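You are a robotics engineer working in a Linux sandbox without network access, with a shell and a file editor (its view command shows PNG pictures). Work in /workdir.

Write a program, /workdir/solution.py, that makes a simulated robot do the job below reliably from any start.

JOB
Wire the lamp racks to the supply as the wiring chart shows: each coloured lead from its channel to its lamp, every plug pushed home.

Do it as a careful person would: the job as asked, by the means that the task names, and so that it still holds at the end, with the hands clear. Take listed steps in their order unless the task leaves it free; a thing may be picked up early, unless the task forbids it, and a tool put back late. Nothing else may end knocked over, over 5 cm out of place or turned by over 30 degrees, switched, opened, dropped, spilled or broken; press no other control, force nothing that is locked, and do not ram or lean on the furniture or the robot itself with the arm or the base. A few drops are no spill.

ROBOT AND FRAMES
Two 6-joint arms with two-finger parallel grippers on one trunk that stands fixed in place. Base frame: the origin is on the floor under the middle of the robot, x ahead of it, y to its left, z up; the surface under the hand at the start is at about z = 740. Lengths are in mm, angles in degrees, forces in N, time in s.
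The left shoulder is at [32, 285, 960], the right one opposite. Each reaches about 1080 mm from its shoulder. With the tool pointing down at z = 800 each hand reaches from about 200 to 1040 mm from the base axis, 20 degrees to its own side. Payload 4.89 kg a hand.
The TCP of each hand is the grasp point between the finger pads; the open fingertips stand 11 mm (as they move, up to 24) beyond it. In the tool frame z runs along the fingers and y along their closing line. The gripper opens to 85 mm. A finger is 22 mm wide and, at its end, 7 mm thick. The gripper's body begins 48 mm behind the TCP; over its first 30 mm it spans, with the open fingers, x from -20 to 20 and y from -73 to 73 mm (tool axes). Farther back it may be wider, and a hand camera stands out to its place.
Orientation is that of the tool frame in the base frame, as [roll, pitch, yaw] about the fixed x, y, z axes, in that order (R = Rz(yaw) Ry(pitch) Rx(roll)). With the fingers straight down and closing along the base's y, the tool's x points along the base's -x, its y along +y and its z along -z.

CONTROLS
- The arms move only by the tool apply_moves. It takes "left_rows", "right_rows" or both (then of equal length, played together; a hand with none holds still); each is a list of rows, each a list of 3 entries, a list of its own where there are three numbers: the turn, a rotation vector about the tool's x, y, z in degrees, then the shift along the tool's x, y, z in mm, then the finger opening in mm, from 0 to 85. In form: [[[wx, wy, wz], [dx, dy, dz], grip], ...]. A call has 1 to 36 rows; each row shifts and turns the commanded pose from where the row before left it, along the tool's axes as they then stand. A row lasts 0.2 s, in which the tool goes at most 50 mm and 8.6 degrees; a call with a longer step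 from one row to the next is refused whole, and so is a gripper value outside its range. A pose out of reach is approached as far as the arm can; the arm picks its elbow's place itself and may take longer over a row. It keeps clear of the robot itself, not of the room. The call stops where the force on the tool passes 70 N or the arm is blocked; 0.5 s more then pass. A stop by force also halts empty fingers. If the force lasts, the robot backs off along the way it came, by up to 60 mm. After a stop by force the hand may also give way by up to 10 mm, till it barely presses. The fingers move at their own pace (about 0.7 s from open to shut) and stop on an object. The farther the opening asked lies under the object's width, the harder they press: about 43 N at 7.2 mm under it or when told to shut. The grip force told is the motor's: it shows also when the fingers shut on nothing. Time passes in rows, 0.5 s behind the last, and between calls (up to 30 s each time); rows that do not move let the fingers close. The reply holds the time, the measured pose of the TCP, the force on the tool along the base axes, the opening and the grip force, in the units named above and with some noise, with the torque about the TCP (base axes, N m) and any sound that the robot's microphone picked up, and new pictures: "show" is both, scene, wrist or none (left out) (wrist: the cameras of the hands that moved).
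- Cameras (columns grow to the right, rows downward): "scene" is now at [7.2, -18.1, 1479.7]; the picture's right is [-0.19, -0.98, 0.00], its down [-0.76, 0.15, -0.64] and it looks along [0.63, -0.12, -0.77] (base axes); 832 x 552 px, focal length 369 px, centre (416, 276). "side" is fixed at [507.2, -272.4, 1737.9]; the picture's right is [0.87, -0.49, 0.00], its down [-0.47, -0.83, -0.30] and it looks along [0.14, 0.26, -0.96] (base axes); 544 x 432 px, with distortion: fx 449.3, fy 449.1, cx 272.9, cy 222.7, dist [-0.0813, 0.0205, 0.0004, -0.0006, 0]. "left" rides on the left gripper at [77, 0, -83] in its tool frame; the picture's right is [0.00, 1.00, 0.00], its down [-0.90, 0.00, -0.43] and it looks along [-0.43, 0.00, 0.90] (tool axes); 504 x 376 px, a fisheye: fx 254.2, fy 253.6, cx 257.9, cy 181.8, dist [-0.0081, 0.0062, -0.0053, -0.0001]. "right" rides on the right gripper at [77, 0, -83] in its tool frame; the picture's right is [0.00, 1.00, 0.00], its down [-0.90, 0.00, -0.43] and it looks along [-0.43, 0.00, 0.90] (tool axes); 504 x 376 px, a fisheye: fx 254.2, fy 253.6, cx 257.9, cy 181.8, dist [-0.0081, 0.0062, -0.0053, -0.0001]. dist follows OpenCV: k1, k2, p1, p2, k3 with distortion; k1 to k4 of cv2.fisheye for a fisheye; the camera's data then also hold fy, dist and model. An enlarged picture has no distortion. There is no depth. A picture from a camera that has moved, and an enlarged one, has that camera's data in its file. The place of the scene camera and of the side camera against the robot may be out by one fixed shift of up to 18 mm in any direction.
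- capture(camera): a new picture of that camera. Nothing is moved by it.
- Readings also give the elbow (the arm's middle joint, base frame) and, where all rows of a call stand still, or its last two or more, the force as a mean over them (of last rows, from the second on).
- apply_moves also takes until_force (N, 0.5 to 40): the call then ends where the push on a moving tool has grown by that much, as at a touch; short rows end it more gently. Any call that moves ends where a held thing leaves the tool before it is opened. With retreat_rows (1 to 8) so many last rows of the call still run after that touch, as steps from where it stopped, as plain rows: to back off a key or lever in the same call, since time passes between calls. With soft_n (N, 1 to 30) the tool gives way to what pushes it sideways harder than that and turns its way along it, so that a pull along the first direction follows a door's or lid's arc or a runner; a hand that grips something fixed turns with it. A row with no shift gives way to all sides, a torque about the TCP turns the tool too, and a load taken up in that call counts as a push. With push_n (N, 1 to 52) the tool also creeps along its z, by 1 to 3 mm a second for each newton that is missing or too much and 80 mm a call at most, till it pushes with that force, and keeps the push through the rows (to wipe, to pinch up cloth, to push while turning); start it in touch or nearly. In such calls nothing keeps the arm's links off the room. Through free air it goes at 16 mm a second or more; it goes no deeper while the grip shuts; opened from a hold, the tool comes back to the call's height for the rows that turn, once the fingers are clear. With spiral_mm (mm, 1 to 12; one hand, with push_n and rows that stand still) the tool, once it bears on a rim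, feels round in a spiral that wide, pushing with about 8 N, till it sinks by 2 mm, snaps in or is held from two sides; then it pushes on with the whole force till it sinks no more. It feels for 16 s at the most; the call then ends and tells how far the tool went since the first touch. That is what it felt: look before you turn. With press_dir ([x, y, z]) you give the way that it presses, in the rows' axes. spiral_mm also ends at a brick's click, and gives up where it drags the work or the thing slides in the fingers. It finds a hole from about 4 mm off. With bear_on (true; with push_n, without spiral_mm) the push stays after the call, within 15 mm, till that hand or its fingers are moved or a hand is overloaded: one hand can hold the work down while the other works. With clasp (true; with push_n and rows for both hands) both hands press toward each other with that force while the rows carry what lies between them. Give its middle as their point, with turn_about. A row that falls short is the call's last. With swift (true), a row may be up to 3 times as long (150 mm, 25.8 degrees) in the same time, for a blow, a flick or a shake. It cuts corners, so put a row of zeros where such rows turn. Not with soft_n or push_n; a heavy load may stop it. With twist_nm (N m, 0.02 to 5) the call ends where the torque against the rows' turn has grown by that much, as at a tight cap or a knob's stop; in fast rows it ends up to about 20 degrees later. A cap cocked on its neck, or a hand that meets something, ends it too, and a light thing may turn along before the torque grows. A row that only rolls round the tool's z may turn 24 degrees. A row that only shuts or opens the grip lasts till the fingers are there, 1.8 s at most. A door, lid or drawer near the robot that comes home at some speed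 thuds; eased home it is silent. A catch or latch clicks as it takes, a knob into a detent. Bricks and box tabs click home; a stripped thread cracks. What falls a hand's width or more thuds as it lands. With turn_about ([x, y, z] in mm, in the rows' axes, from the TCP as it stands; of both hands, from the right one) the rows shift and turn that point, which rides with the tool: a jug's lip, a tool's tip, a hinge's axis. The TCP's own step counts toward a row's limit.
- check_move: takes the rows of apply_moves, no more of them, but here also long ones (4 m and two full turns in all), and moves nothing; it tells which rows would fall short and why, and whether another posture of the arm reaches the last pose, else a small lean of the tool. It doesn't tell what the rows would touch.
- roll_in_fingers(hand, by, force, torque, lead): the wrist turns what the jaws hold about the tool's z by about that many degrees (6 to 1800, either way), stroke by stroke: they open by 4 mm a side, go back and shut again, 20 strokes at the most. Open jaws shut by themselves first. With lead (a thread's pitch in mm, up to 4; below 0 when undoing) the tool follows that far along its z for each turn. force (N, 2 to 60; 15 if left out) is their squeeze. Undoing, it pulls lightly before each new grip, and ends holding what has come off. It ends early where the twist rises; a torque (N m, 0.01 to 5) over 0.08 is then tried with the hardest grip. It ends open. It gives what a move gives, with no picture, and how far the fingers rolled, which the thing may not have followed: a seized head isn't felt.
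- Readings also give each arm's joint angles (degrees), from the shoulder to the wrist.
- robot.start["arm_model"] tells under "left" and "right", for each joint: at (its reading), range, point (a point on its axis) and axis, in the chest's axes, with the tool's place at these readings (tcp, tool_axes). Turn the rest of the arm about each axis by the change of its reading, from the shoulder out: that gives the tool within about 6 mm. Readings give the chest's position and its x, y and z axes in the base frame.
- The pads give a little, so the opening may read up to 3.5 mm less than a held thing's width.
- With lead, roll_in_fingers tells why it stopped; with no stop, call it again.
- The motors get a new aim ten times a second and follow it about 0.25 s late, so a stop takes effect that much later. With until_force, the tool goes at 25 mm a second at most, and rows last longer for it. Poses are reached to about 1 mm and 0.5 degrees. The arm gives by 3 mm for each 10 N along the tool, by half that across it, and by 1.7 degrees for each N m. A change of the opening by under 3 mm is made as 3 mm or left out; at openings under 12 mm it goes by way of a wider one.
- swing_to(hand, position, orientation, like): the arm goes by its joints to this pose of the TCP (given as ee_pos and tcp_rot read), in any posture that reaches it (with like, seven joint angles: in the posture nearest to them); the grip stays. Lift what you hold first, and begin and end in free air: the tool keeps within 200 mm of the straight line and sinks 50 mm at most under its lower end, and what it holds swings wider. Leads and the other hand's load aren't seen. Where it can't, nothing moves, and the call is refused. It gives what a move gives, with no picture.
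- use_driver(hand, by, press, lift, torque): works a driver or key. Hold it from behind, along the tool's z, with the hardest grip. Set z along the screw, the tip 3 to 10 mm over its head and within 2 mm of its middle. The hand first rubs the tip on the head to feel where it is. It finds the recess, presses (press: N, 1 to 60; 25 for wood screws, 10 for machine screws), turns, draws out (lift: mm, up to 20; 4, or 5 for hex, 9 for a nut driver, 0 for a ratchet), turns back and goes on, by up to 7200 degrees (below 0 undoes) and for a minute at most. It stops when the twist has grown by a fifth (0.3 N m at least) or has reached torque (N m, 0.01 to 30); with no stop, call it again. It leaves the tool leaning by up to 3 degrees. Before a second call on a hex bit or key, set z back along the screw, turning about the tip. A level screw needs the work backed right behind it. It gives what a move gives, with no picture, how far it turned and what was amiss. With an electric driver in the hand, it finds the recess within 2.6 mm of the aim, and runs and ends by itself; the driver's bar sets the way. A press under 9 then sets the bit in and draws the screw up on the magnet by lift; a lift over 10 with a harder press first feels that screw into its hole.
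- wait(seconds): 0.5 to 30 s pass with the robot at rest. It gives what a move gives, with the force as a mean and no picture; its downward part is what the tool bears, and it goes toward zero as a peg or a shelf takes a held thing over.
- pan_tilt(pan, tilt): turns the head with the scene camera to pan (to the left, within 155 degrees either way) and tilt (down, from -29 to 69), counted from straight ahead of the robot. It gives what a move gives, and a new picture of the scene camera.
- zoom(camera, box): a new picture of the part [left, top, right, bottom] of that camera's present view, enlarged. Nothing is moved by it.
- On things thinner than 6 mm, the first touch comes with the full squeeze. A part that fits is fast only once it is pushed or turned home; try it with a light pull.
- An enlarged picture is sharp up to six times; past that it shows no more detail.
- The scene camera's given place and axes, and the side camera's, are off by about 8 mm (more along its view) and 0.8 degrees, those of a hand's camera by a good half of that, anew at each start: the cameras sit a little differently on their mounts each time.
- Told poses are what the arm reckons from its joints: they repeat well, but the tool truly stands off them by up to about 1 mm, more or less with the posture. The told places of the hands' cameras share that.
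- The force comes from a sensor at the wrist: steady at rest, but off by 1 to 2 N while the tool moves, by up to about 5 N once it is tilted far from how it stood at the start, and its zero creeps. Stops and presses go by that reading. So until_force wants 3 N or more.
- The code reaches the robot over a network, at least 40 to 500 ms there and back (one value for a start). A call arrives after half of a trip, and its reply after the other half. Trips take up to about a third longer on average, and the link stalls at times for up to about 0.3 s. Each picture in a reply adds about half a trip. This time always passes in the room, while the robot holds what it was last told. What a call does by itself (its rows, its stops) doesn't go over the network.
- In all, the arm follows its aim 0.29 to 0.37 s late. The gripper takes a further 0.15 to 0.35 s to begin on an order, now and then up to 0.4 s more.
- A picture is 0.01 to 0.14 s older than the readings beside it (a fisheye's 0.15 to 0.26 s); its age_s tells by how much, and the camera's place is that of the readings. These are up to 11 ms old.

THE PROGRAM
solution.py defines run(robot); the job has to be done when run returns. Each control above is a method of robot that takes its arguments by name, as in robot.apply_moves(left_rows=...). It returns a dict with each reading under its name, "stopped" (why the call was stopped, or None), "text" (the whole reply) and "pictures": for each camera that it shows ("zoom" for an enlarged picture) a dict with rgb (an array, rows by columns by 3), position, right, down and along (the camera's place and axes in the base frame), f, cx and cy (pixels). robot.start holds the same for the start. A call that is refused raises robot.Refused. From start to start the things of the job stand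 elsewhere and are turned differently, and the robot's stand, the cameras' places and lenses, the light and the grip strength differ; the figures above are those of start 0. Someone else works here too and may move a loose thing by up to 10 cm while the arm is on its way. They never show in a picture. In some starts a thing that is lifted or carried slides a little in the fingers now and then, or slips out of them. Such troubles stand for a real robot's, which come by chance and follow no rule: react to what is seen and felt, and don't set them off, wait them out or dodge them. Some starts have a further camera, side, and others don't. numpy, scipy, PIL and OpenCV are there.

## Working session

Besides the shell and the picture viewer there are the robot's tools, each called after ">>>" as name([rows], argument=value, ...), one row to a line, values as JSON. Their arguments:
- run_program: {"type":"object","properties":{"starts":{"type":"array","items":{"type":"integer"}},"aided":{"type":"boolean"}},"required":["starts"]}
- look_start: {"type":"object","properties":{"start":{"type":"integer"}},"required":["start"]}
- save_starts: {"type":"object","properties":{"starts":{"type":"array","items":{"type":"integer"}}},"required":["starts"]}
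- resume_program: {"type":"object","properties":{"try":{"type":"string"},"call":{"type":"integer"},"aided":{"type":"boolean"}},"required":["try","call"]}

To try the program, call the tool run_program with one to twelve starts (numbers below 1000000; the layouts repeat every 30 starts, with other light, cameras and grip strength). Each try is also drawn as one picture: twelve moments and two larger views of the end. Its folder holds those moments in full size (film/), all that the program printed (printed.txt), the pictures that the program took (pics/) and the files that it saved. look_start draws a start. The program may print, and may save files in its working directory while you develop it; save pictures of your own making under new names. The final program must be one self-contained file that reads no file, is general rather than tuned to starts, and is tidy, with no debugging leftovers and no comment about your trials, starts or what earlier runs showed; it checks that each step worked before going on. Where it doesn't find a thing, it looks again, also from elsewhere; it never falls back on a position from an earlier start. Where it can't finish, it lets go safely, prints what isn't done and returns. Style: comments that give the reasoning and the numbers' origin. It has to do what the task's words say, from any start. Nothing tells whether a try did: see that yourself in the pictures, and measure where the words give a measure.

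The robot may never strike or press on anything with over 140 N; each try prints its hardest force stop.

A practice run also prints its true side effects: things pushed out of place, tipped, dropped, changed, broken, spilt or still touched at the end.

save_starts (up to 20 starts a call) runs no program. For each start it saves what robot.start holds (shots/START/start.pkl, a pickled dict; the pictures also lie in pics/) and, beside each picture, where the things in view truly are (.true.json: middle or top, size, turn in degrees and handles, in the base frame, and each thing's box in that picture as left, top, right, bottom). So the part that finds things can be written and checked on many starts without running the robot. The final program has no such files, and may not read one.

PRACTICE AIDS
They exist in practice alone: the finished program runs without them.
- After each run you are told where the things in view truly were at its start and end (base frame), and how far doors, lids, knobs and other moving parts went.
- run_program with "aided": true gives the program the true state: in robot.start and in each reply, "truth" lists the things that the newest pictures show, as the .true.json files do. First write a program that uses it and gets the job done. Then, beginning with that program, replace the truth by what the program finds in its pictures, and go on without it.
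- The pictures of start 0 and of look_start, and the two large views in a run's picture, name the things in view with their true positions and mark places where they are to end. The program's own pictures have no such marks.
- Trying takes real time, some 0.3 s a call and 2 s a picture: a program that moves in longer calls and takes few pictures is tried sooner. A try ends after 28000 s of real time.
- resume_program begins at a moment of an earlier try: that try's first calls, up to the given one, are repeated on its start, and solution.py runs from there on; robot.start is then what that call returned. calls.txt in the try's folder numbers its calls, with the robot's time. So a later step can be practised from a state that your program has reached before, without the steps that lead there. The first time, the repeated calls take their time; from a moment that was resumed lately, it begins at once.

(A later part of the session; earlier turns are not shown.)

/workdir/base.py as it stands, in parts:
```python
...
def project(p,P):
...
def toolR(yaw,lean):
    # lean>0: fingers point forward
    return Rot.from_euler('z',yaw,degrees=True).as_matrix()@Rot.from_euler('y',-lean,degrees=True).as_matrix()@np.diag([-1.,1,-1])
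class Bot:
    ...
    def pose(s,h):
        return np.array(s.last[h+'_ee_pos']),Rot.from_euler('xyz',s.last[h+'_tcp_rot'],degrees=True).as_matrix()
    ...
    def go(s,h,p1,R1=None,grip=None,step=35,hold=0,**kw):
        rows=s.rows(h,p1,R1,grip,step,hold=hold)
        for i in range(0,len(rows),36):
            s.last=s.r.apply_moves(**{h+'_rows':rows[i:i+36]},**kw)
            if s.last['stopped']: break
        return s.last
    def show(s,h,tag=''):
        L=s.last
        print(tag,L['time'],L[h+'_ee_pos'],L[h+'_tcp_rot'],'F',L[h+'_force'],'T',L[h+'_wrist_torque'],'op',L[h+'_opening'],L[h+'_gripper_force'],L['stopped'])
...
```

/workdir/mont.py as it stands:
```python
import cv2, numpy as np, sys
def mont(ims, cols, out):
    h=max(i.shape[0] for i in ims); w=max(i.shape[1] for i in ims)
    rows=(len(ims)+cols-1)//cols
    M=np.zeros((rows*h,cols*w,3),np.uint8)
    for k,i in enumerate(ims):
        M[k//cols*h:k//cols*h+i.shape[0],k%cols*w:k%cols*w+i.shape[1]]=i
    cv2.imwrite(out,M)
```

View /workdir/v/a.png

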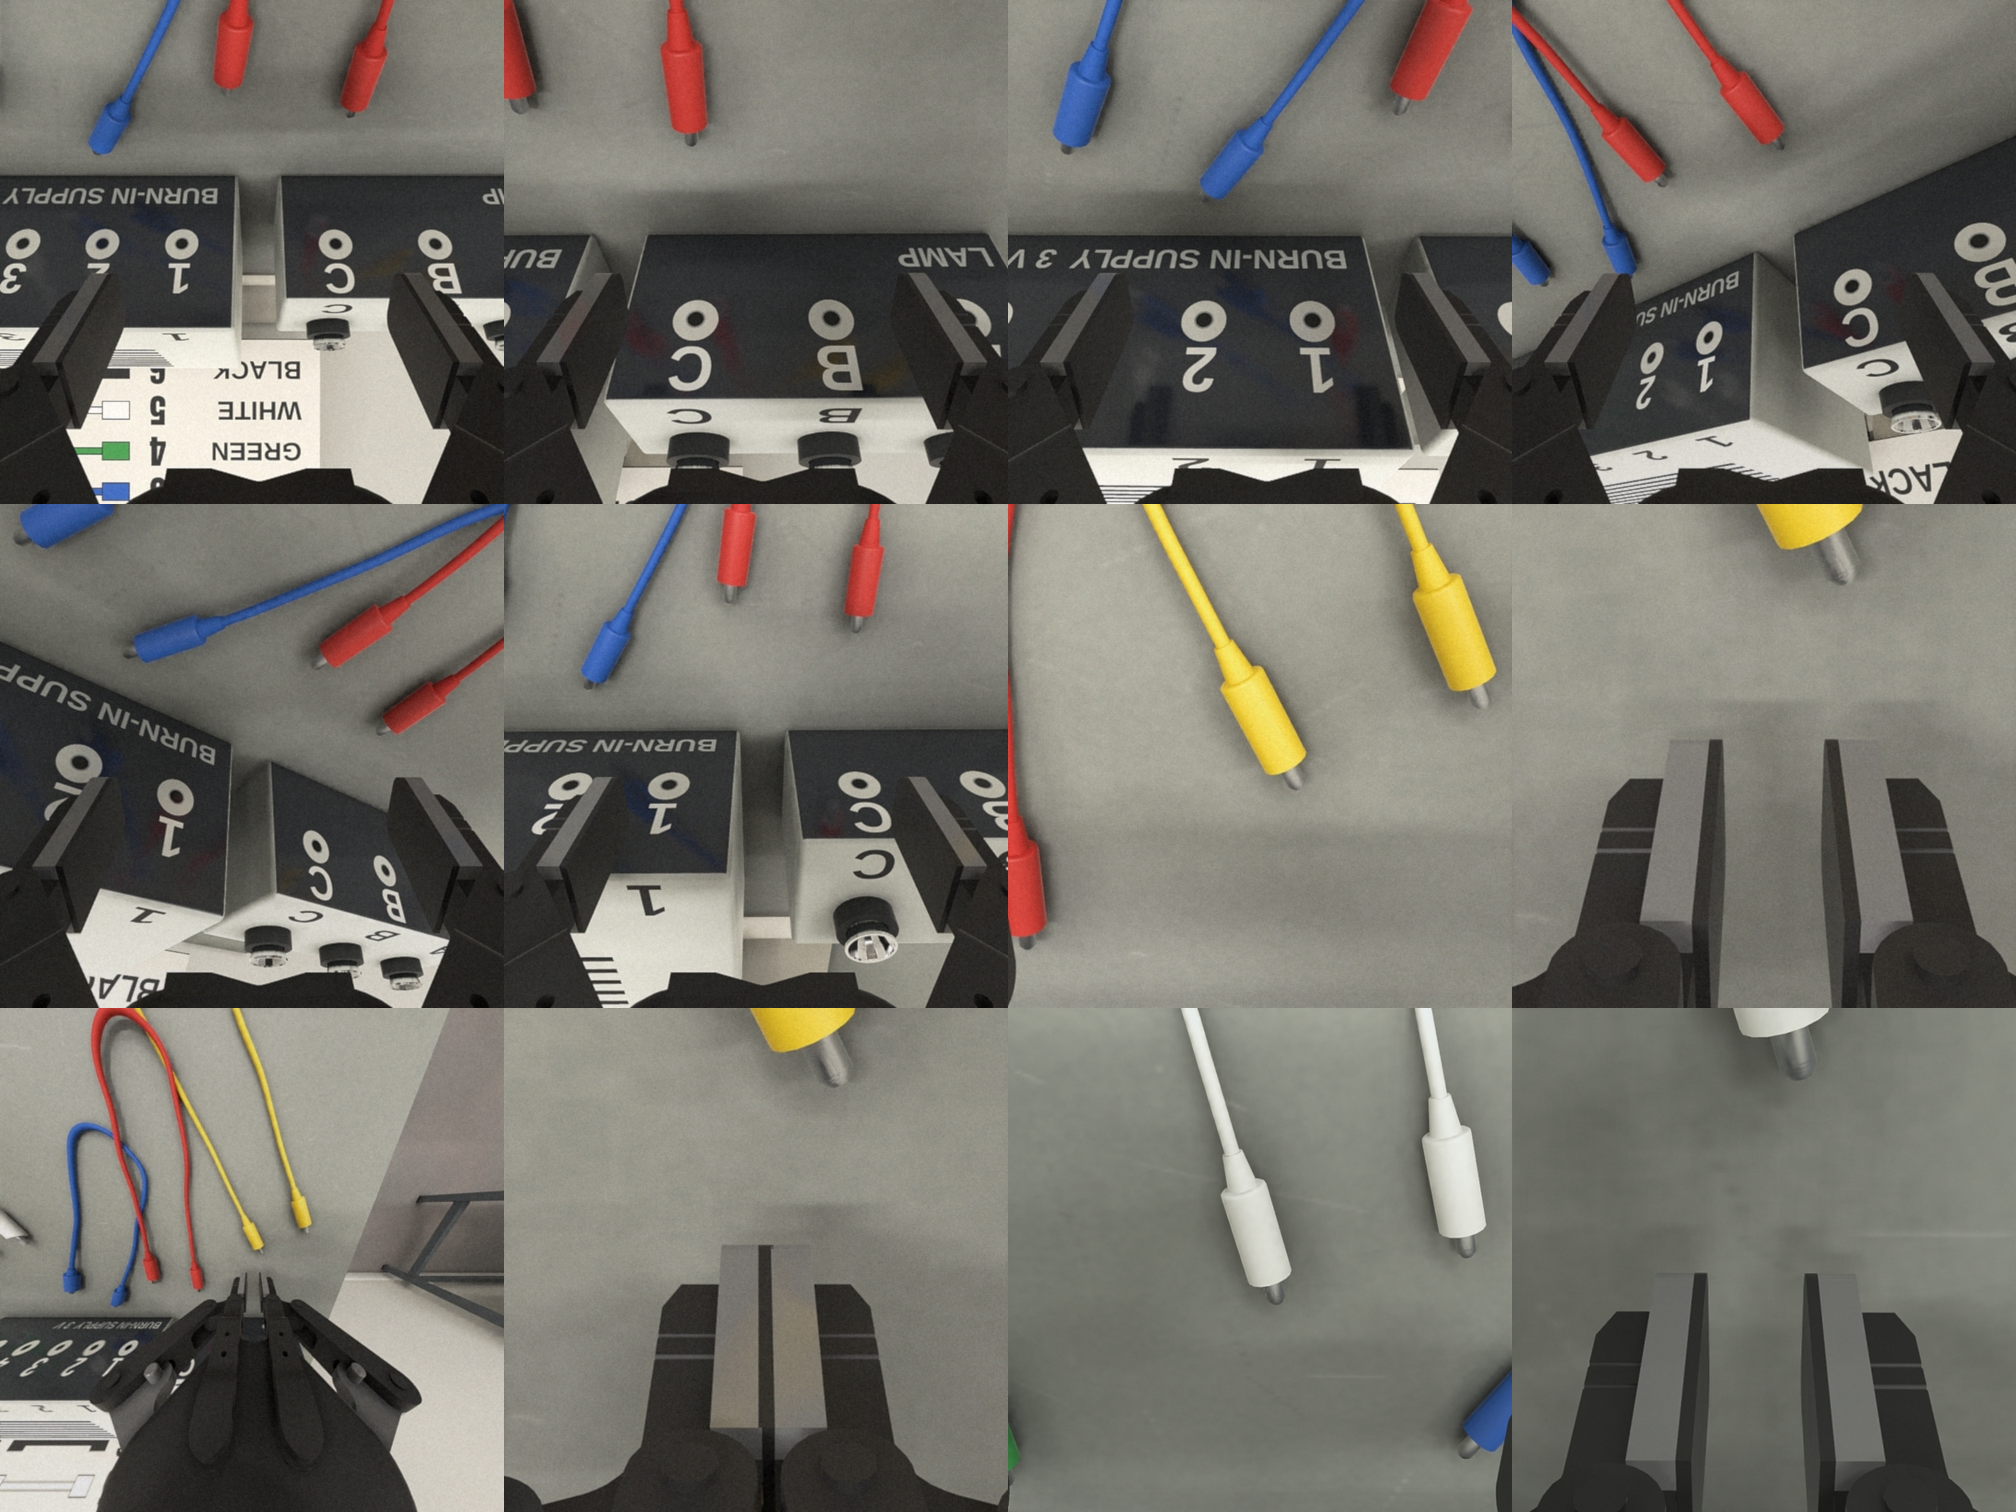

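```bash
cd /workdir; cat > ba0.py <<'E'
from base import *
from scipy.optimize import least_squares
np.set_printoptions(precision=2,suppress=True,linewidth=160)
def find_rings(rgb):
    g=cv2.GaussianBlur(cv2.cvtColor(rgb,cv2.COLOR_RGB2GRAY),(0,0),0.7)
    found=[]
    for t in range(50,230,12):
        cs,hi=cv2.findContours((g>t).astype(np.uint8),cv2.RETR_CCOMP,cv2.CHAIN_APPROX_NONE)
        if hi is None: continue
        for c,hh in zip(cs,hi[0]):
            if hh[3]<0 or len(c)<10: continue
            o=cs[hh[3]]
            if len(o)<24 or len(o)>600: continue
            (x,y),(a,b),an=cv2.fitEllipse(o); (xi,yi),(ai,bi),_=cv2.fitEllipse(c)
            if not(0.3<np.sqrt(ai*bi/(a*b+1e-9))<0.58) or np.hypot(x-xi,y-yi)>0.08*max(a,b) or min(a,b)<0.3*max(a,b): continue
            ca,sa=np.cos(np.radians(an)),np.sin(np.radians(an)); q=o[:,0]-[x,y]
            r=np.hypot((q@[ca,sa])/(a/2),(q@[-sa,ca])/(b/2))
            if np.abs(r-1).max()*min(a,b)/2>1.0: continue
            found.append((x,y,a,b,xi,yi,ai,bi))
    out=[]; found=np.array(found).reshape(-1,8)
    while len(found):
        m=np.hypot(*(found[:,:2]-found[0,:2]).T)<4
        if m.sum()>=2: out.append(np.median(found[m],0))
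        found=found[~m]
    return np.array(out).reshape(-1,8)
def ray(p,uv):
    uv=np.asarray(uv,float)
    d=((uv[...,0:1]-p['cx'])/p['f'])*p['right']+((uv[...,1:2]-p['cy'])/p['f'])*p['down']+p['along']
    return d/np.linalg.norm(d,axis=-1,keepdims=True)
if __name__=='__main__':
  D=pickle.load(open('runs/004_start0/D.pkl','rb'))
  for hand in('left','right'):
    obs=[];pts=[]
    for k,(h,r,l,p,box) in enumerate(D):
        if h!=hand: continue
        R=Rot.from_euler('xyz',l[h+'_tcp_rot'],degrees=True).as_matrix(); C=np.array([p['right'],p['down'],p['along']]).T
        print(R.T@(p['position']-l[h+'_ee_pos']),Rot.from_matrix(R.T@C).as_euler('zxy',degrees=True))
        if box[0]!=128: continue
        for q in find_rings(p['rgb']):
            d=ray(p,q[:2]); P=p['position']+d*(815-p['position'][0])/d[0]
            for j,Q in enumerate(pts):
                if np.linalg.norm(P-Q)<16: break
            else: pts.append(P); j=len(pts)-1
            obs.append((p,j,q))
    def cam(p,x):
        C=np.array([p['right'],p['down'],p['along']]).T; C2=C@Rot.from_rotvec(x[3:6],degrees=True).as_matrix()
        return dict(p,position=p['position']+C@x[:3],right=C2[:,0],down=C2[:,1],along=C2[:,2])
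    def res(x):
        P=x[6:].reshape(-1,3)
        return np.concatenate([project(cam(p,x),P[j])-q[:2] for p,j,q in obs]+[x[:3]/3*.5,x[3:6]/.4*.5,(P-pts).ravel()/100])
    s=least_squares(res,np.r_[np.zeros(6),np.ravel(pts)])
    print(hand,s.x[:6],np.std(s.fun[:2*len(obs)]),np.sqrt(np.diag(np.linalg.inv(s.jac.T@s.jac)))[:9]*.5)
    P=s.x[6:].reshape(-1,3)
    for j in np.argsort(P[:,1]): print(P[j],sum(o[1]==j for o in obs),[ (round(q[3]*(P[j]-cam(p,s.x)['position'])@p['along']/p['f'],1),round(q[7]*(P[j]-cam(p,s.x)['position'])@p['along']/p['f'],1)) for p,jj,q in obs if jj==j][:2])
    print(s.fun[:2*len(obs)].reshape(-1,2).T)
    pickle.dump(s.x[:6],open(f'cal_{hand}.pkl','wb'))
E
python3 ba0.py | sed 's/np.float64//g'
```

```text
[ 78.18  -0.64 -82.57] [ 89.97  -0.01 -25.48]
[ 78.09  -0.89 -82.25] [ 90.06  -0.02 -25.47]
[ 77.88  -0.85 -82.13] [ 90.05  -0.02 -25.53]
[ 77.28  -1.02 -82.19] [ 89.97  -0.03 -25.44]
[ 77.89   0.12 -82.54] [ 90.02   0.02 -25.51]
[ 77.88  -0.51 -82.1 ] [ 90.04   0.02 -25.49]
[ 77.42  -0.66 -82.07] [ 89.97  -0.   -25.48]
[ 77.53  -0.72 -81.9 ] [ 89.99  -0.04 -25.45]
[ 77.53  -0.72 -81.9 ] [ 89.99  -0.04 -25.45]
[ 77.22  -0.76 -81.77] [ 89.99  -0.04 -25.46]
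left [ 0.04 -0.48 -4.22  0.28 -0.04  0.02] 0.034884978176349404 [2.93 2.87 1.36 0.36 0.36 0.17 2.05 3.11 3.1 ]
[813.33 -70.2  768.81] 1 [((23.4), (10.0))]
[813.92 -46.5  761.92] 1 [((24.2), (10.2))]
[780.25  -4.5  783.97] 2 [((19.0), (8.1)), ((18.6), (7.6))]
[814.36   7.55 761.56] 1 [((23.2), (9.7))]
[814.22  27.78 743.27] 1 [((24.2), (10.1))]
[779.44  39.93 784.41] 2 [((18.2), (7.6)), ((18.5), (7.5))]
[815.09  54.21 760.11] 1 [((22.6), (9.2))]
[815.   112.91 761.06] 1 [((22.5), (9.2))]
[778.57 124.97 784.85] 2 [((18.3), (7.7)), ((18.5), (7.7))]
[814.24 139.8  743.48] 1 [((24.9), (9.9))]
[814.51 160.61 760.74] 1 [((23.8), (10.0))]
[779.2  180.12 784.53] 2 [((19.4), (8.2)), ((18.8), (7.6))]
[814.83 181.36 761.09] 1 [((25.3), (10.0))]
[813.77 211.72 744.08] 1 [((27.4), (11.2))]
[814.06 228.86 761.14] 1 [((24.8), (10.1))]
[[ 0.    0.01  0.   -0.03  0.   -0.01 -0.   -0.    0.02 -0.   -0.    0.    0.    0.   -0.   -0.   -0.    0.   -0.  ]
 [-0.05 -0.07 -0.02 -0.15  0.    0.05  0.03  0.01  0.11  0.    0.    0.    0.    0.    0.    0.    0.    0.    0.  ]]
[ 76.67   0.24 -81.76] [ 90.02  -0.02 -25.47]
[ 76.3    0.06 -81.91] [ 90.01  -0.03 -25.48]
[ 76.84   0.56 -81.89] [ 90.    -0.01 -25.49]
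[ 76.82   0.77 -81.73] [ 90.02  -0.01 -25.47]
[ 76.72  -0.05 -81.69] [ 90.02   0.01 -25.47]
[ 76.3    0.52 -82.07] [ 89.99   0.03 -25.46]
[ 75.84   0.18 -82.17] [ 90.04   0.03 -25.43]
[ 75.86   0.29 -82.03] [ 89.97   0.01 -25.49]
[ 75.86   0.29 -81.93] [ 89.97   0.01 -25.49]
[ 75.86   0.29 -81.93] [ 89.97   0.01 -25.49]
right [ 1.36 -0.9  -6.17  0.22  0.14 -0.34] 0.08515161999267205 [ 1.58  2.89  1.33  0.32  0.33  0.19 45.69  0.78 20.55]
[ 816.   -307.71  763.  ] 1 [((23.8), (10.0))]
[ 814.89 -286.85  750.58] 1 [((25.6), (10.7))]
[ 781.04 -263.73  787.75] 2 [((18.8), (7.9)), ((18.2), (7.3))]
[ 815.   -259.95  765.47] 1 [((22.9), (9.7))]
[ 816.29 -203.74  763.33] 1 [((22.3), (9.3))]
[ 814.51 -180.14  772.83] 1 [((20.5), (8.5))]
[ 814.64 -179.53  750.57] 1 [((22.4), (9.4))]
[ 822.18 -152.31  759.94] 2 [((22.6), (9.2)), ((23.2), (9.6))]
[ 785.46 -135.72  785.71] 2 [((18.3), (7.8)), ((18.7), (7.7))]
[ 813.86 -124.59  751.35] 1 [((23.2), (9.5))]
[822.75 -97.05 759.66] 2 [((23.9), (9.7)), ((23.7), (10.0))]
[786.2  -91.34 785.29] 2 [((19.0), (8.1)), ((18.3), (7.7))]
[812.82 -70.53 752.46] 1 [((24.8), (10.3))]
[811.75 -55.64 766.4 ] 1 [((23.4), (9.6))]
[811.72 -30.64 774.05] 1 [((22.7), (9.5))]
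[[-0.   -0.01 -0.    0.04  0.02 -0.03 -0.01  0.01  0.07 -0.05 -0.   -0.    0.08 -0.   -0.08  0.   -0.   -0.    0.   -0.  ]
 [ 0.   -0.07  0.   -0.22 -0.11  0.16  0.08  0.05  0.21 -0.16  0.   -0.   -0.23  0.    0.21  0.    0.    0.   -0.    0.  ]]
```

```bash
cd /workdir; sed -i 's/d\*(815-/d*(781-/' ba0.py; python3 ba0.py | sed 's/np.float64//g' | grep -v '^\[ 7[5-8]\.'
```

```text
left [-1.01  2.44 -4.44  0.45 -0.16  0.02] 0.24519319876100334 [0.57 0.54 0.51 0.11 0.14 0.11 0.29 0.31 0.63]
[779.75 -49.3  786.84] 1 [((19.9), (8.5))]
[779.86  -5.52 786.89] 3 [((18.9), (8.1)), ((18.3), (7.5))]
[779.69  38.62 787.01] 5 [((18.1), (7.5)), ((18.4), (7.4))]
[779.72 123.67 787.04] 5 [((18.4), (7.7)), ((18.4), (7.6))]
[779.84 178.52 786.95] 5 [((19.4), (8.2)), ((18.7), (7.6))]
[[ 0.33  0.4   0.06 -0.19  0.    0.04 -0.05  0.66  0.08 -0.14 -0.24 -0.08  0.06 -0.3  -0.01 -0.06 -0.08 -0.33 -0.11]
 [ 0.27  0.27  0.28  0.16 -0.    0.2   0.2   0.07  0.01 -0.26 -0.28 -0.18 -0.19 -0.56 -0.36 -0.3   0.16  0.24  0.23]]
right [ 0.23 -3.29 -8.6  -0.37  0.53 -0.16] 0.21003316614000234 [0.59 0.52 0.53 0.12 0.14 0.12 0.29 0.31 0.62]
[ 781.41 -264.48  787.31] 5 [((19.0), (8.0)), ((18.5), (7.5))]
[ 781.51 -179.53  787.46] 4 [((17.7), (7.4)), ((18.2), (7.6))]
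[ 781.6  -135.65  787.66] 5 [((18.1), (7.7)), ((18.5), (7.6))]
[781.72 -91.73 787.78] 5 [((18.8), (8.0)), ((18.0), (7.6))]
[777.18 -51.01 790.06] 1 [((19.4), (8.1))]
[[ 0.27  0.05 -0.    0.22  0.16  0.    0.09  0.    0.04  0.08  0.09  0.12 -0.08 -0.04  0.   -0.04 -0.23 -0.21 -0.19 -0.17]
 [-0.31 -0.12  0.   -0.24 -0.25 -0.15 -0.13 -0.58  0.29  0.3   0.24  0.29  0.21  0.23  0.26  0.5  -0.11 -0.2  -0.05 -0.13]]
```

```bash
cd /workdir; cat > t1.py <<'E'
from ba0 import *
from mont import mont
D=pickle.load(open('runs/004_start0/D.pkl','rb'))
def cam(p,x):
    C=np.array([p['right'],p['down'],p['along']]).T; C2=C@Rot.from_rotvec(x[3:6],degrees=True).as_matrix()
    return dict(p,position=p['position']+C@x[:3],right=C2[:,0],down=C2[:,1],along=C2[:,2])
ims=[]
for k,c,yaw in((6,[645,201,746.5],26),(16,[648,-124,746.5],16),(4,[687,71,747],-10)):
    h=D[k][0]; p=cam(D[k][3],pickle.load(open(f'cal_{h}.pkl','rb')))
    a=np.array([np.cos(np.radians(yaw)),np.sin(np.radians(yaw)),0]); n=np.cross([0,0,1],a)
    u,v=np.meshgrid(np.arange(-400,400)/10,np.arange(-120,120)/10)
    uv=project(p,c+u[...,None]*a-v[...,None]*n).astype(np.float32)
    im=cv2.remap(p['rgb'][...,::-1].copy(),uv[...,0],uv[...,1],cv2.INTER_CUBIC)
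    for x in range(0,800,50): im[::4,x]=0
    for y in range(20,240,50): im[y,::4]=0
    ims.append(im)
mont(ims,1,'v/a.png')
# fingers in tool frame
for k in(7,9,17,0):
    h,r,l,p,box=D[k]; p=cam(p,pickle.load(open(f'cal_{h}.pkl','rb')))
    R=Rot.from_euler('xyz',l[h+'_tcp_rot'],degrees=True).as_matrix(); o=R.T@(p['position']-l[h+'_ee_pos'])
    for uv in {7:[(158,236),(210,236),(311,236),(361,236),(130,417),(95,290),(75,420)],9:[(218,237),(305,237),(207,420),(155,300)],17:[(146,266),(196,266),(292,266),(343,266)],0:[(104,273),(402,273)]}[k]:
        d=R.T@ray(p,uv); print(k,l[h+'_opening'],uv,o+d*(11-o[0])/d[0])
E
python3 t1.py
```

```text
7 13.3 (158, 236) [ 11.   -13.92  23.19]
7 13.3 (210, 236) [11.   -7.29 23.19]
7 13.3 (311, 236) [11.    5.59 23.2 ]
7 13.3 (361, 236) [11.   11.96 23.2 ]
7 13.3 (130, 417) [ 11.   -13.71 -10.66]
7 13.3 (95, 290) [ 11.   -20.21  11.05]
7 13.3 (75, 420) [ 11.   -18.97 -11.09]
9 0.0 (218, 237) [11.   -6.29 22.52]
9 0.0 (305, 237) [11.    4.73 22.52]
9 0.0 (207, 420) [ 11.    -6.26 -11.33]
9 0.0 (155, 300) [ 11.   -13.03   8.67]
17 12.9 (146, 266) [ 11.   -11.76  19.36]
17 12.9 (196, 266) [11.   -5.38 19.38]
17 12.9 (292, 266) [11.    6.89 19.43]
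17 12.9 (343, 266) [11.   13.42 19.45]
0 85.1 (104, 273) [ 11.   -46.59  10.2 ]
0 85.1 (402, 273) [11.   43.48 10.29]
```

View /workdir/v/a.png

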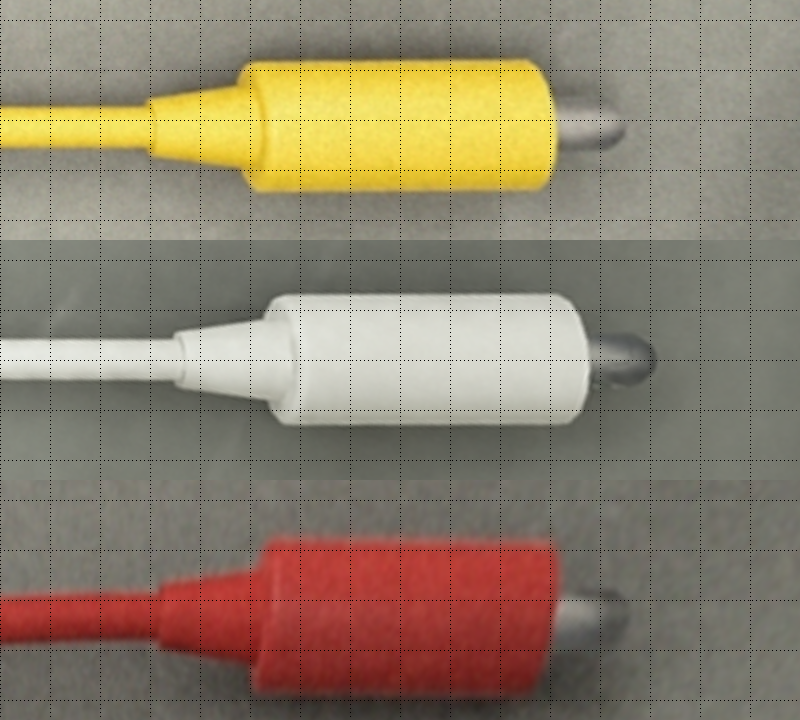

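```bash
cd /workdir; cat base.py > solution.py; cat >> solution.py <<'E'
def run(robot):
    b=Bot(robot); D=[]; h='left'
    def shot(h,box):
        r=robot.zoom(camera=h,box=box); D.append((h,dict(b.last,pictures=None,truth=None),r['pictures']['zoom'],box)); return r
    def plugs(n):
        T=robot.capture(camera='scene')['truth']; T=T['things'] if isinstance(T,dict) else T
        return [t for t in T if t['name']==n]
    lean=12
    def do(c,yaw,S):
        R=toolR(yaw,lean); a=toolR(yaw,0)@[-1,0,0]
        g=np.array([c[0],c[1],746.5])-4*a
        tcp=g-R[:,2]*18.5
        b.go(h,tcp+[0,0,50],R,grip=28,hold=2); shot(h,[178,120,338,280])
        b.go(h,tcp+[0,0,6],R,hold=2); b.show(h,'above')
        b.go(h,tcp+[0,0,-5],R,until_force=4,step=2); b.show(h,'touch')
        p,_=b.pose(h)
        b.go(h,p+[0,0,1.5],R,hold=2); b.show(h,'back'); shot(h,[198,150,318,270])
        b.go(h,b.pose(h)[0],R,grip=0,hold=5); b.show(h,'shut'); shot(h,[198,150,318,270])
        off=R.T@(g-b.pose(h)[0]); off[1]=0; print('off',off)
        b.go(h,b.pose(h)[0]+[0,0,50],R,hold=2,step=20); b.show(h,'lift'); shot(h,[198,150,318,270])
        R=toolR(0,lean); home=np.array(S)-[18,0,0]-R@off
        b.go(h,home-[22,0,0],R,hold=3,step=20,show='scene'); b.show(h,'pre'); shot(h,[198,150,318,270])
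        for d in(13,10,8,6,4,2,0,-2,-4,-6):
            b.go(h,home-[d,0,0],R,hold=3); b.show(h,d); print(b.last['text'].split('head pan')[1][20:])
            if d in (13,8,2,-6): shot(h,[198,150,318,270])
            if b.last[h+'_force'][0]<-45: break
        b.go(h,home,R,hold=2); b.show(h,'ease')
        b.go(h,home,R,grip=24,hold=4); b.show(h,'open');shot(h,[198,150,318,270])
        b.go(h,home+[-15,0,70],R,hold=2,show='scene'); shot(h,[128,70,388,330])
        b.go(h,[600,350,950],R)
        robot.zoom(camera='scene',box=[230,170,440,340])
    do([700,126],-2,[779.7,178.5+55,787])
    t=min(plugs('red plug'),key=lambda t:t['centre'][2]); print(t)
    do(t['centre'],t['yaw']+90,[779.7,38.6,787])
    pickle.dump(D,open('D.pkl','wb'))
E
```

```text
(no output)
```

>>> run_program(starts=[0], aided=true)

```text
start 0: the program ran to its end; ended at 93 s after 67 calls; force stops 0; side effects: none; picture: runs/005_start0/film.png
truly, at the start (base frame, mm): red lead middle [582.0, 110.0, 745.0]; red plug middle [700.0, 126.0, 746.0], turned -92.0 degrees; red plug middle [687.0, 71.0, 747.0], turned -100.0 degrees; yellow lead middle [532.0, 176.0, 743.0]; yellow plug middle [620.0, 251.0, 746.0], turned -64.0 degrees; yellow plug middle [645.0, 201.0, 746.0], turned -64.0 degrees; blue lead middle [624.0, 40.0, 743.0]; blue plug middle [733.0, 7.0, 746.0], turned -125.0 degrees; blue plug middle [707.0, -44.0, 746.0], turned -121.0 degrees; green lead middle [612.0, -257.0, 743.0]; green plug middle [717.0, -210.0, 746.0], turned -80.0 degrees; green plug middle [727.0, -266.0, 746.0], turned -80.0 degrees; white lead middle [533.0, -129.0, 743.0]; white plug middle [632.0, -71.0, 746.0], turned -74.0 degrees; white plug middle [648.0, -124.0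, 746.0], turned -74.0 degrees; black lead middle [553.0, -338.0, 743.0]
truly, at the end (base frame, mm): red lead middle [666.0, 135.0, 765.0]; red plug middle [766.0, 234.0, 787.0], turned -88.0 degrees; red plug middle [766.0, 39.0, 788.0], turned -88.0 degrees; yellow lead middle [532.0, 176.0, 743.0]; yellow plug middle [620.0, 251.0, 747.0], turned -64.0 degrees; yellow plug middle [645.0, 201.0, 747.0], turned -64.0 degrees; blue lead middle [624.0, 40.0, 743.0]; blue plug middle [733.0, 7.0, 746.0], turned -125.0 degrees; blue plug middle [707.0, -44.0, 746.0], turned -121.0 degrees; green lead middle [612.0, -257.0, 743.0]; green plug middle [717.0, -210.0, 746.0], turned -80.0 degrees; green plug middle [727.0, -266.0, 746.0], turned -80.0 degrees; white lead middle [533.0, -129.0, 743.0]; white plug middle [632.0, -71.0, 746.0], turned -74.0 degrees; white plug middle [648.0, -124.0, 746.0], turned -74.0 degrees; black lead middle [553.0, -338.0, 743.0]
, 0.34, 0.24] op 12.9 42.5 None
open 40.2 [763.4, 228.8, 806.9] [-179.2, 13.3, 179.5] F [0.4, 4.8, 3.5] T [0.04, -0.16, 0.01] op 24.8 1.9 None
{'name': 'red plug', 'centre': [692.0, 70.0, 747.0], 'size': [13.0, 13.0, 48.0], 'yaw': -130.0, 'tilt': 90, 'foot_top_z': [739.0, 754.0]}
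above 51.8 [685.3, 75.9, 770.8] [-179.8, 11.8, 139.9] F [-0.1, 0.7, 0.0] T [-0.09, 0.0, 0.0] op 28.5 0.0 None
touch 53.6 [686.2, 74.9, 765.5] [-179.8, 11.8, 139.9] F [-0.7, 0.3, 1.9] T [-0.02, 0.0, 0.0] op 28.5 0.1 stopped in row 5 (left hand): the force on the tool changed by as much as was asked; the commanded pose now lies on the row's line, as far along as the tool got
back 55.2 [686.2, 75.0, 766.5] [180.0, 12.3, 139.9] F [-0.2, 1.0, 0.6] T [-0.12, -0.01, -0.01] op 28.5 0.0 None
shut 57.8 [686.2, 74.8, 766.7] [179.8, 11.6, 140.3] F [-0.3, 0.8, 0.4] T [-0.14, -0.1, -0.03] op 12.9 42.9 None
off [ 0.7484827   0.         20.49218511]
lift 60.2 [685.2, 74.9, 817.2] [-180.0, 12.3, 139.9] F [-0.5, 0.7, 0.4] T [-0.06, -0.03, -0.02] op 12.9 42.9 None
pre 63.4 [736.6, 39.0, 807.3] [-179.9, 12.0, 179.9] F [0.2, -0.1, 1.0] T [0.02, 0.08, 0.0] op 12.9 42.8 None
13 65.7 [745.5, 38.1, 806.7] [-179.9, 12.0, 179.9] F [-0.9, 0.0, 0.0] T [0.02, -0.1, -0.02] op 12.9 43.0 None
]
10 67.9 [747.5, 38.7, 807.6] [-179.9, 12.0, 179.9] F [-1.0, 0.3, 0.0] T [0.0, -0.1, 0.01] op 12.9 43.0 None
]
8 69.6 [749.6, 38.6, 806.6] [179.6, 11.9, -179.7] F [-4.3, 1.1, 0.6] T [-0.07, -0.07, -0.02] op 12.9 42.5 None
]
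6 71.8 [750.0, 39.1, 807.4] [179.9, 11.4, -180.0] F [-8.8, 2.9, 0.4] T [0.04, 0.07, 0.06] op 12.9 42.7 None
]
4 73.6 [753.5, 39.4, 808.3] [179.8, 11.8, -179.8] F [-14.8, 5.6, 4.3] T [0.0, 0.12, 0.12] op 12.9 42.9 None
]
2 75.3 [757.1, 39.6, 807.9] [180.0, 12.4, -179.9] F [-13.2, 8.6, 4.3] T [0.07, 0.04, 0.17] op 12.9 43.4 None
]
heard: snap
0 77.6 [757.6, 39.6, 808.1] [-179.9, 12.0, 180.0] F [-13.4, 9.9, 5.4] T [0.01, -0.01, 0.18] op 12.9 42.6 None
]
-2 79.3 [758.3, 39.6, 808.4] [179.8, 11.9, 180.0] F [-21.1, 14.1, 8.9] T [0.09, -0.02, 0.19] op 12.9 42.4 None
]
-4 81.0 [758.6, 39.5, 808.4] [179.6, 11.3, -180.0] F [-32.9, 17.8, 13.3] T [0.2, 0.28, 0.23] op 12.9 42.6 None
]
-6 82.7 [763.3, 39.4, 806.2] [179.9, 11.6, -179.9] F [-36.7, 21.2, 13.0] T [0.24, 0.38, 0.27] op 12.9 42.7 None
]
ease 84.7 [762.9, 39.3, 805.8] [179.8, 12.6, 179.9] F [-19.9, 20.1, 8.0] T [0.27, 0.21, 0.38] op 12.9 43.2 None
open 86.6 [762.7, 33.7, 805.1] [-179.2, 13.1, 179.6] F [-1.3, 4.2, 1.6] T [-0.02, -0.08, 0.04] op 24.8 1.3 None
```

```bash
cd /workdir; head -36 runs/005_start0/printed.txt | grep -v '^]'; python3 -c "
from mont import *; import pickle,glob
D=pickle.load(open('runs/005_start0/D.pkl','rb'))
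print(len(D))
mont([cv2.resize(d[2]['rgb'][...,::-1],(336,336),interpolation=cv2.INTER_AREA) for d in D[:11]+D[-7:]],6,'v/a.png')
f=[x for x in sorted(glob.glob('runs/005_start0/pics/*zoom.png')) if cv2.imread(x).shape[1]>600]
mont([cv2.imread(x) for x in f],2,'v/b.png')
"
```

```text
above 5.6 [692.2, 126.5, 771.3] [179.7, 12.3, 177.9] F [0.0, 0.1, 0.1] T [-0.03, 0.02, -0.01] op 27.8 0.1 None
touch 7.4 [691.8, 126.5, 765.5] [-179.8, 12.1, 178.0] F [-0.7, 0.9, 1.1] T [-0.11, -0.07, -0.02] op 27.8 0.1 stopped in row 5 (left hand): the force on the tool changed by as much as was asked; the commanded pose now lies on the row's line, as far along as the tool got
back 8.9 [692.5, 126.3, 767.3] [179.6, 11.7, 177.9] F [-0.8, 0.5, 0.4] T [-0.08, -0.08, -0.02] op 27.8 0.1 None
shut 11.6 [692.5, 126.4, 767.4] [-179.8, 12.2, 178.0] F [-0.2, 0.8, 0.4] T [-0.11, -0.04, -0.05] op 12.9 43.1 None
off [ 0.91265195  0.         21.17292827]
lift 13.9 [692.1, 126.6, 817.0] [-179.8, 12.2, 178.0] F [-0.7, 0.3, 0.0] T [-0.06, -0.06, -0.02] op 12.9 42.9 None
pre 17.1 [736.3, 233.5, 808.3] [179.7, 11.9, -180.0] F [-0.3, 1.0, -0.8] T [-0.14, -0.08, -0.04] op 12.9 42.7 None
13 19.5 [745.0, 233.1, 807.2] [-179.8, 11.8, -179.8] F [-0.6, 0.2, -0.6] T [-0.05, -0.07, -0.02] op 12.9 42.8 None
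10 21.7 [747.8, 233.3, 808.3] [179.8, 12.3, -179.9] F [-0.4, 0.3, -0.3] T [-0.04, -0.03, -0.01] op 12.9 42.3 None
8 23.4 [749.9, 234.0, 808.2] [-179.8, 11.6, -179.8] F [-3.4, 0.7, 0.4] T [-0.02, -0.03, 0.0] op 12.9 43.1 None
6 25.6 [750.3, 233.9, 808.1] [179.7, 11.8, 179.7] F [-8.9, 2.0, 1.0] T [0.0, 0.08, 0.03] op 12.9 42.5 None
4 27.3 [753.2, 234.3, 807.9] [179.9, 11.9, -179.8] F [-14.2, 4.9, 4.3] T [0.04, 0.01, 0.14] op 12.9 42.9 None
2 29.0 [754.4, 234.3, 807.9] [179.8, 11.5, -179.7] F [-21.0, 7.6, 4.8] T [0.02, 0.09, 0.17] op 12.9 42.7 None
0 31.2 [757.8, 234.6, 807.9] [-179.9, 11.8, 179.9] F [-21.6, 9.3, 5.0] T [0.2, 0.3, 0.23] op 12.9 42.7 None
heard: snap
-2 32.9 [758.4, 234.3, 808.1] [179.7, 11.9, 180.0] F [-26.3, 13.4, 5.6] T [0.19, 0.45, 0.28] op 12.9 43.1 None
-4 34.6 [758.9, 234.2, 808.3] [179.6, 11.3, 180.0] F [-35.1, 16.0, 7.7] T [0.21, 0.64, 0.36] op 12.9 42.6 None
-6 36.3 [764.5, 234.4, 808.7] [-179.9, 12.3, 180.0] F [-36.0, 18.6, 9.2] T [0.3, 0.65, 0.32] op 12.9 42.6 None
ease 38.3 [764.4, 234.3, 808.7] [179.9, 12.6, -179.9] F [-18.0, 18.8, 7.2] T [0.29, 0.34, 0.24] op 12.9 42.5 None
open 40.2 [763.4, 228.8, 806.9] [-179.2, 13.3, 179.5] F [0.4, 4.8, 3.5] T [0.04, -0.16, 0.01] op 24.8 1.9 None
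{'name': 'red plug', 'centre': [692.0, 70.0, 747.0], 'size': [13.0, 13.0, 48.0], 'yaw': -130.0, 'tilt': 90, 'foot_top_z': [739.0, 754.0]}
above 51.8 [685.3, 75.9, 770.8] [-179.8, 11.8, 139.9] F [-0.1, 0.7, 0.0] T [-0.09, 0.0, 0.0] op 28.5 0.0 None
touch 53.6 [686.2, 74.9, 765.5] [-179.8, 11.8, 139.9] F [-0.7, 0.3, 1.9] T [-0.02, 0.0, 0.0] op 28.5 0.1 stopped in row 5 (left hand): the force on the tool changed by as much as was asked; the commanded pose now lies on the row's line, as far along as the tool got
back 55.2 [686.2, 75.0, 766.5] [180.0, 12.3, 139.9] F [-0.2, 1.0, 0.6] T [-0.12, -0.01, -0.01] op 28.5 0.0 None
shut 57.8 [686.2, 74.8, 766.7] [179.8, 11.6, 140.3] F [-0.3, 0.8, 0.4] T [-0.14, -0.1, -0.03] op 12.9 42.9 None
off [ 0.7484827   0.         20.49218511]
22
```

View /workdir/v/a.png

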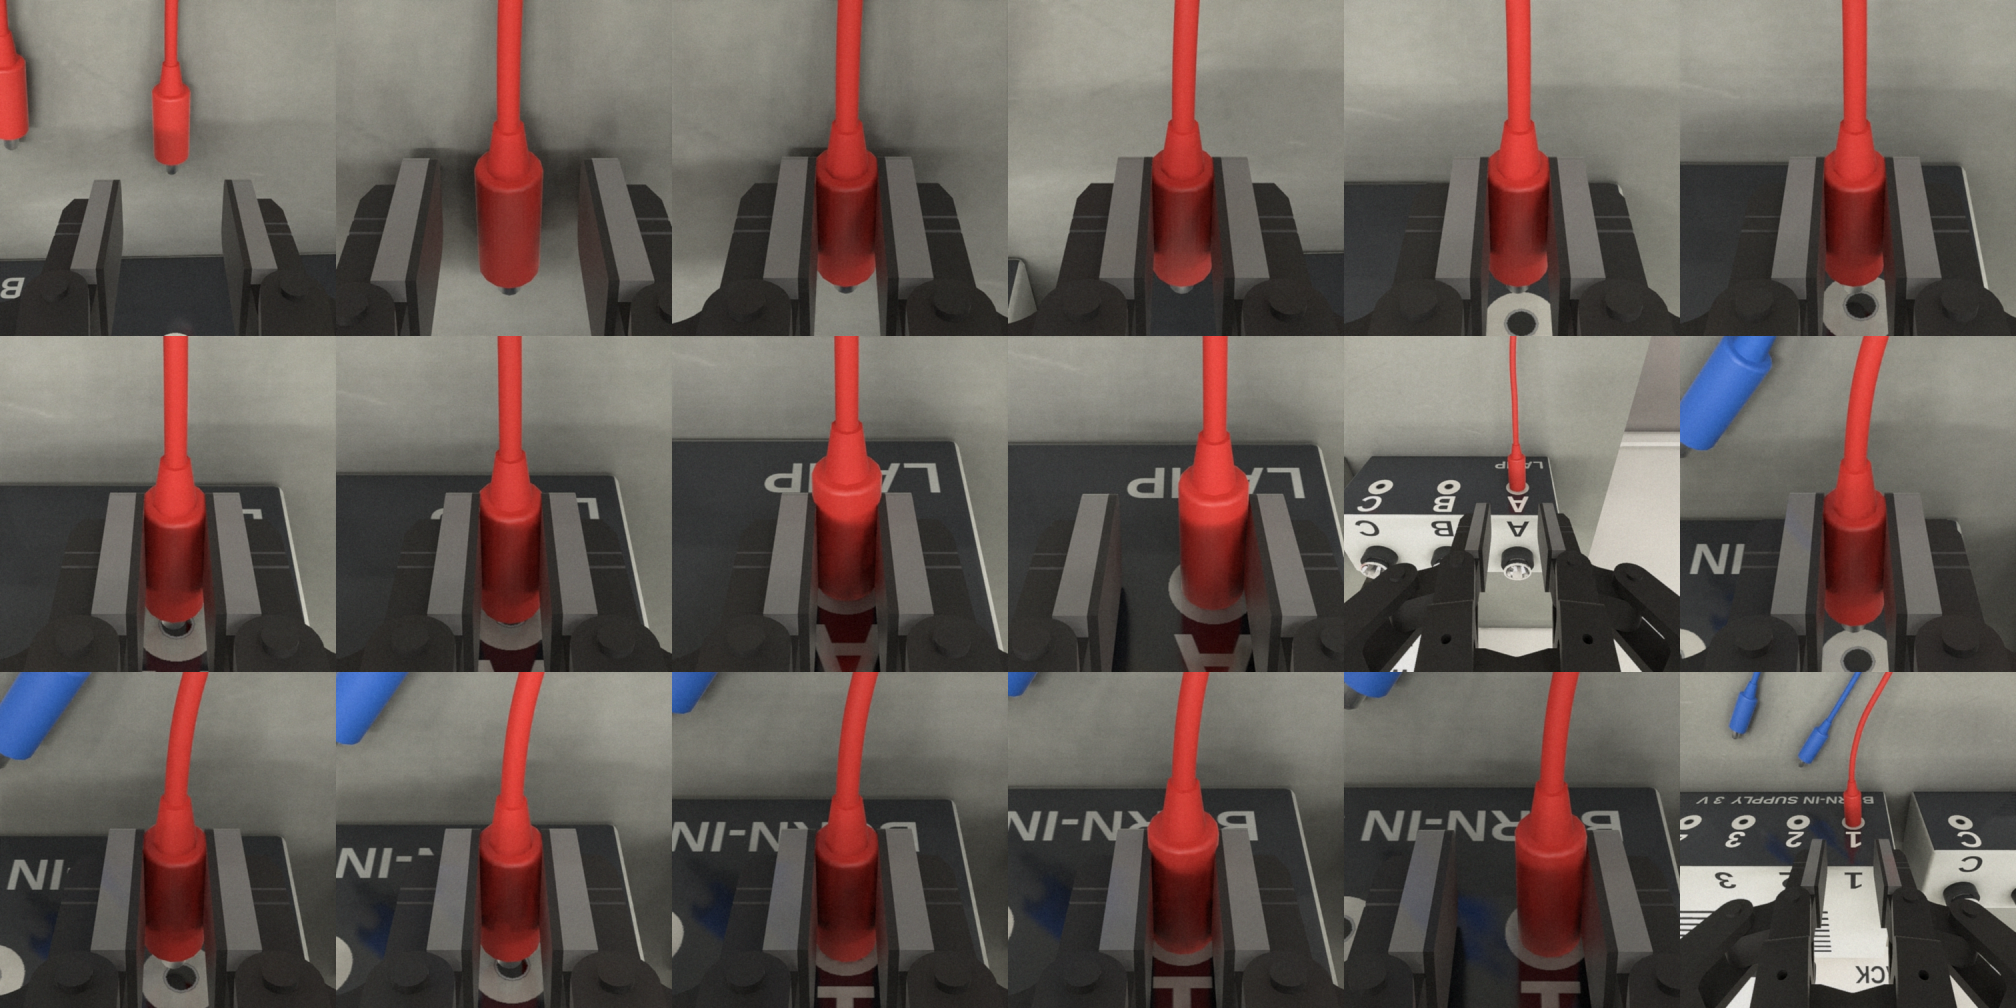

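View /workdir/v/b.png

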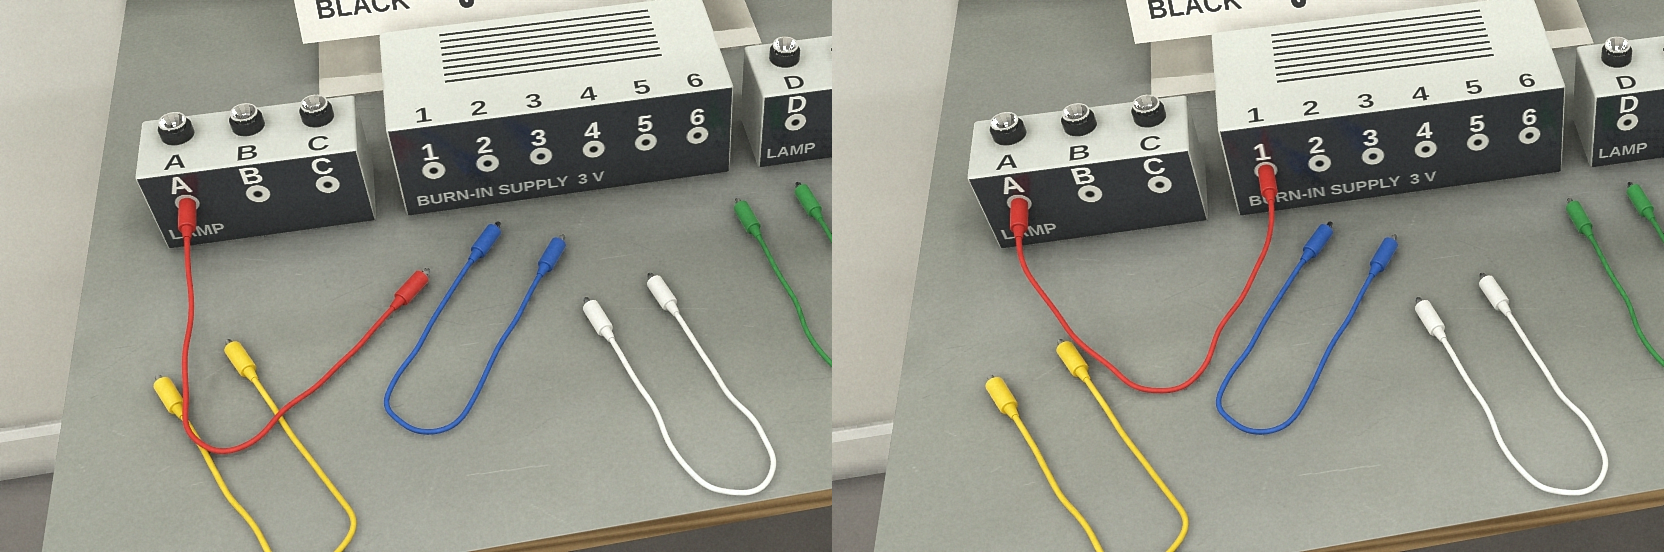

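```bash
cd /workdir; cat base.py > solution.py; cat >> solution.py <<'E'
np.set_printoptions(precision=2,suppress=True,linewidth=160)
def run(robot):
    b=Bot(robot); D=[]; h='left'
    Z=[[0,0,0],[0,0,0],28]
    b.go(h,[690,126,830],toolR(0,12),grip=28,hold=2); b.show(h)
    R=toolR(0,12); c=np.array([690,126,830.])
    def step(d,hold=0):
        nonlocal c
        c=c+d
        b.last=robot.apply_moves(left_rows=[[[0,0,0],(R.T@np.array(d,float)).tolist(),28]]+[Z]*hold)
        p,Rm=b.pose(h); print(d,hold,b.last['time'],p-c,Rot.from_matrix(Rm@R.T).as_rotvec(degrees=True),b.last[h+'_force'])
    for i in range(3): step([0,0,0])
    for i in range(5): step([0.3,0,0])
    for i in range(3): step([1,0,0])
    for i in range(3): step([0,0,1],2)
    for i in range(3):
        step([20,0,0]); step([0,0,0]); step([-20,0,0],2)
    for i in range(3):
        step([0,30,0],2); step([0,-30,0],2)
    b.last=robot.wait(seconds=1); b.show(h)
E
```

```text
(no output)
```

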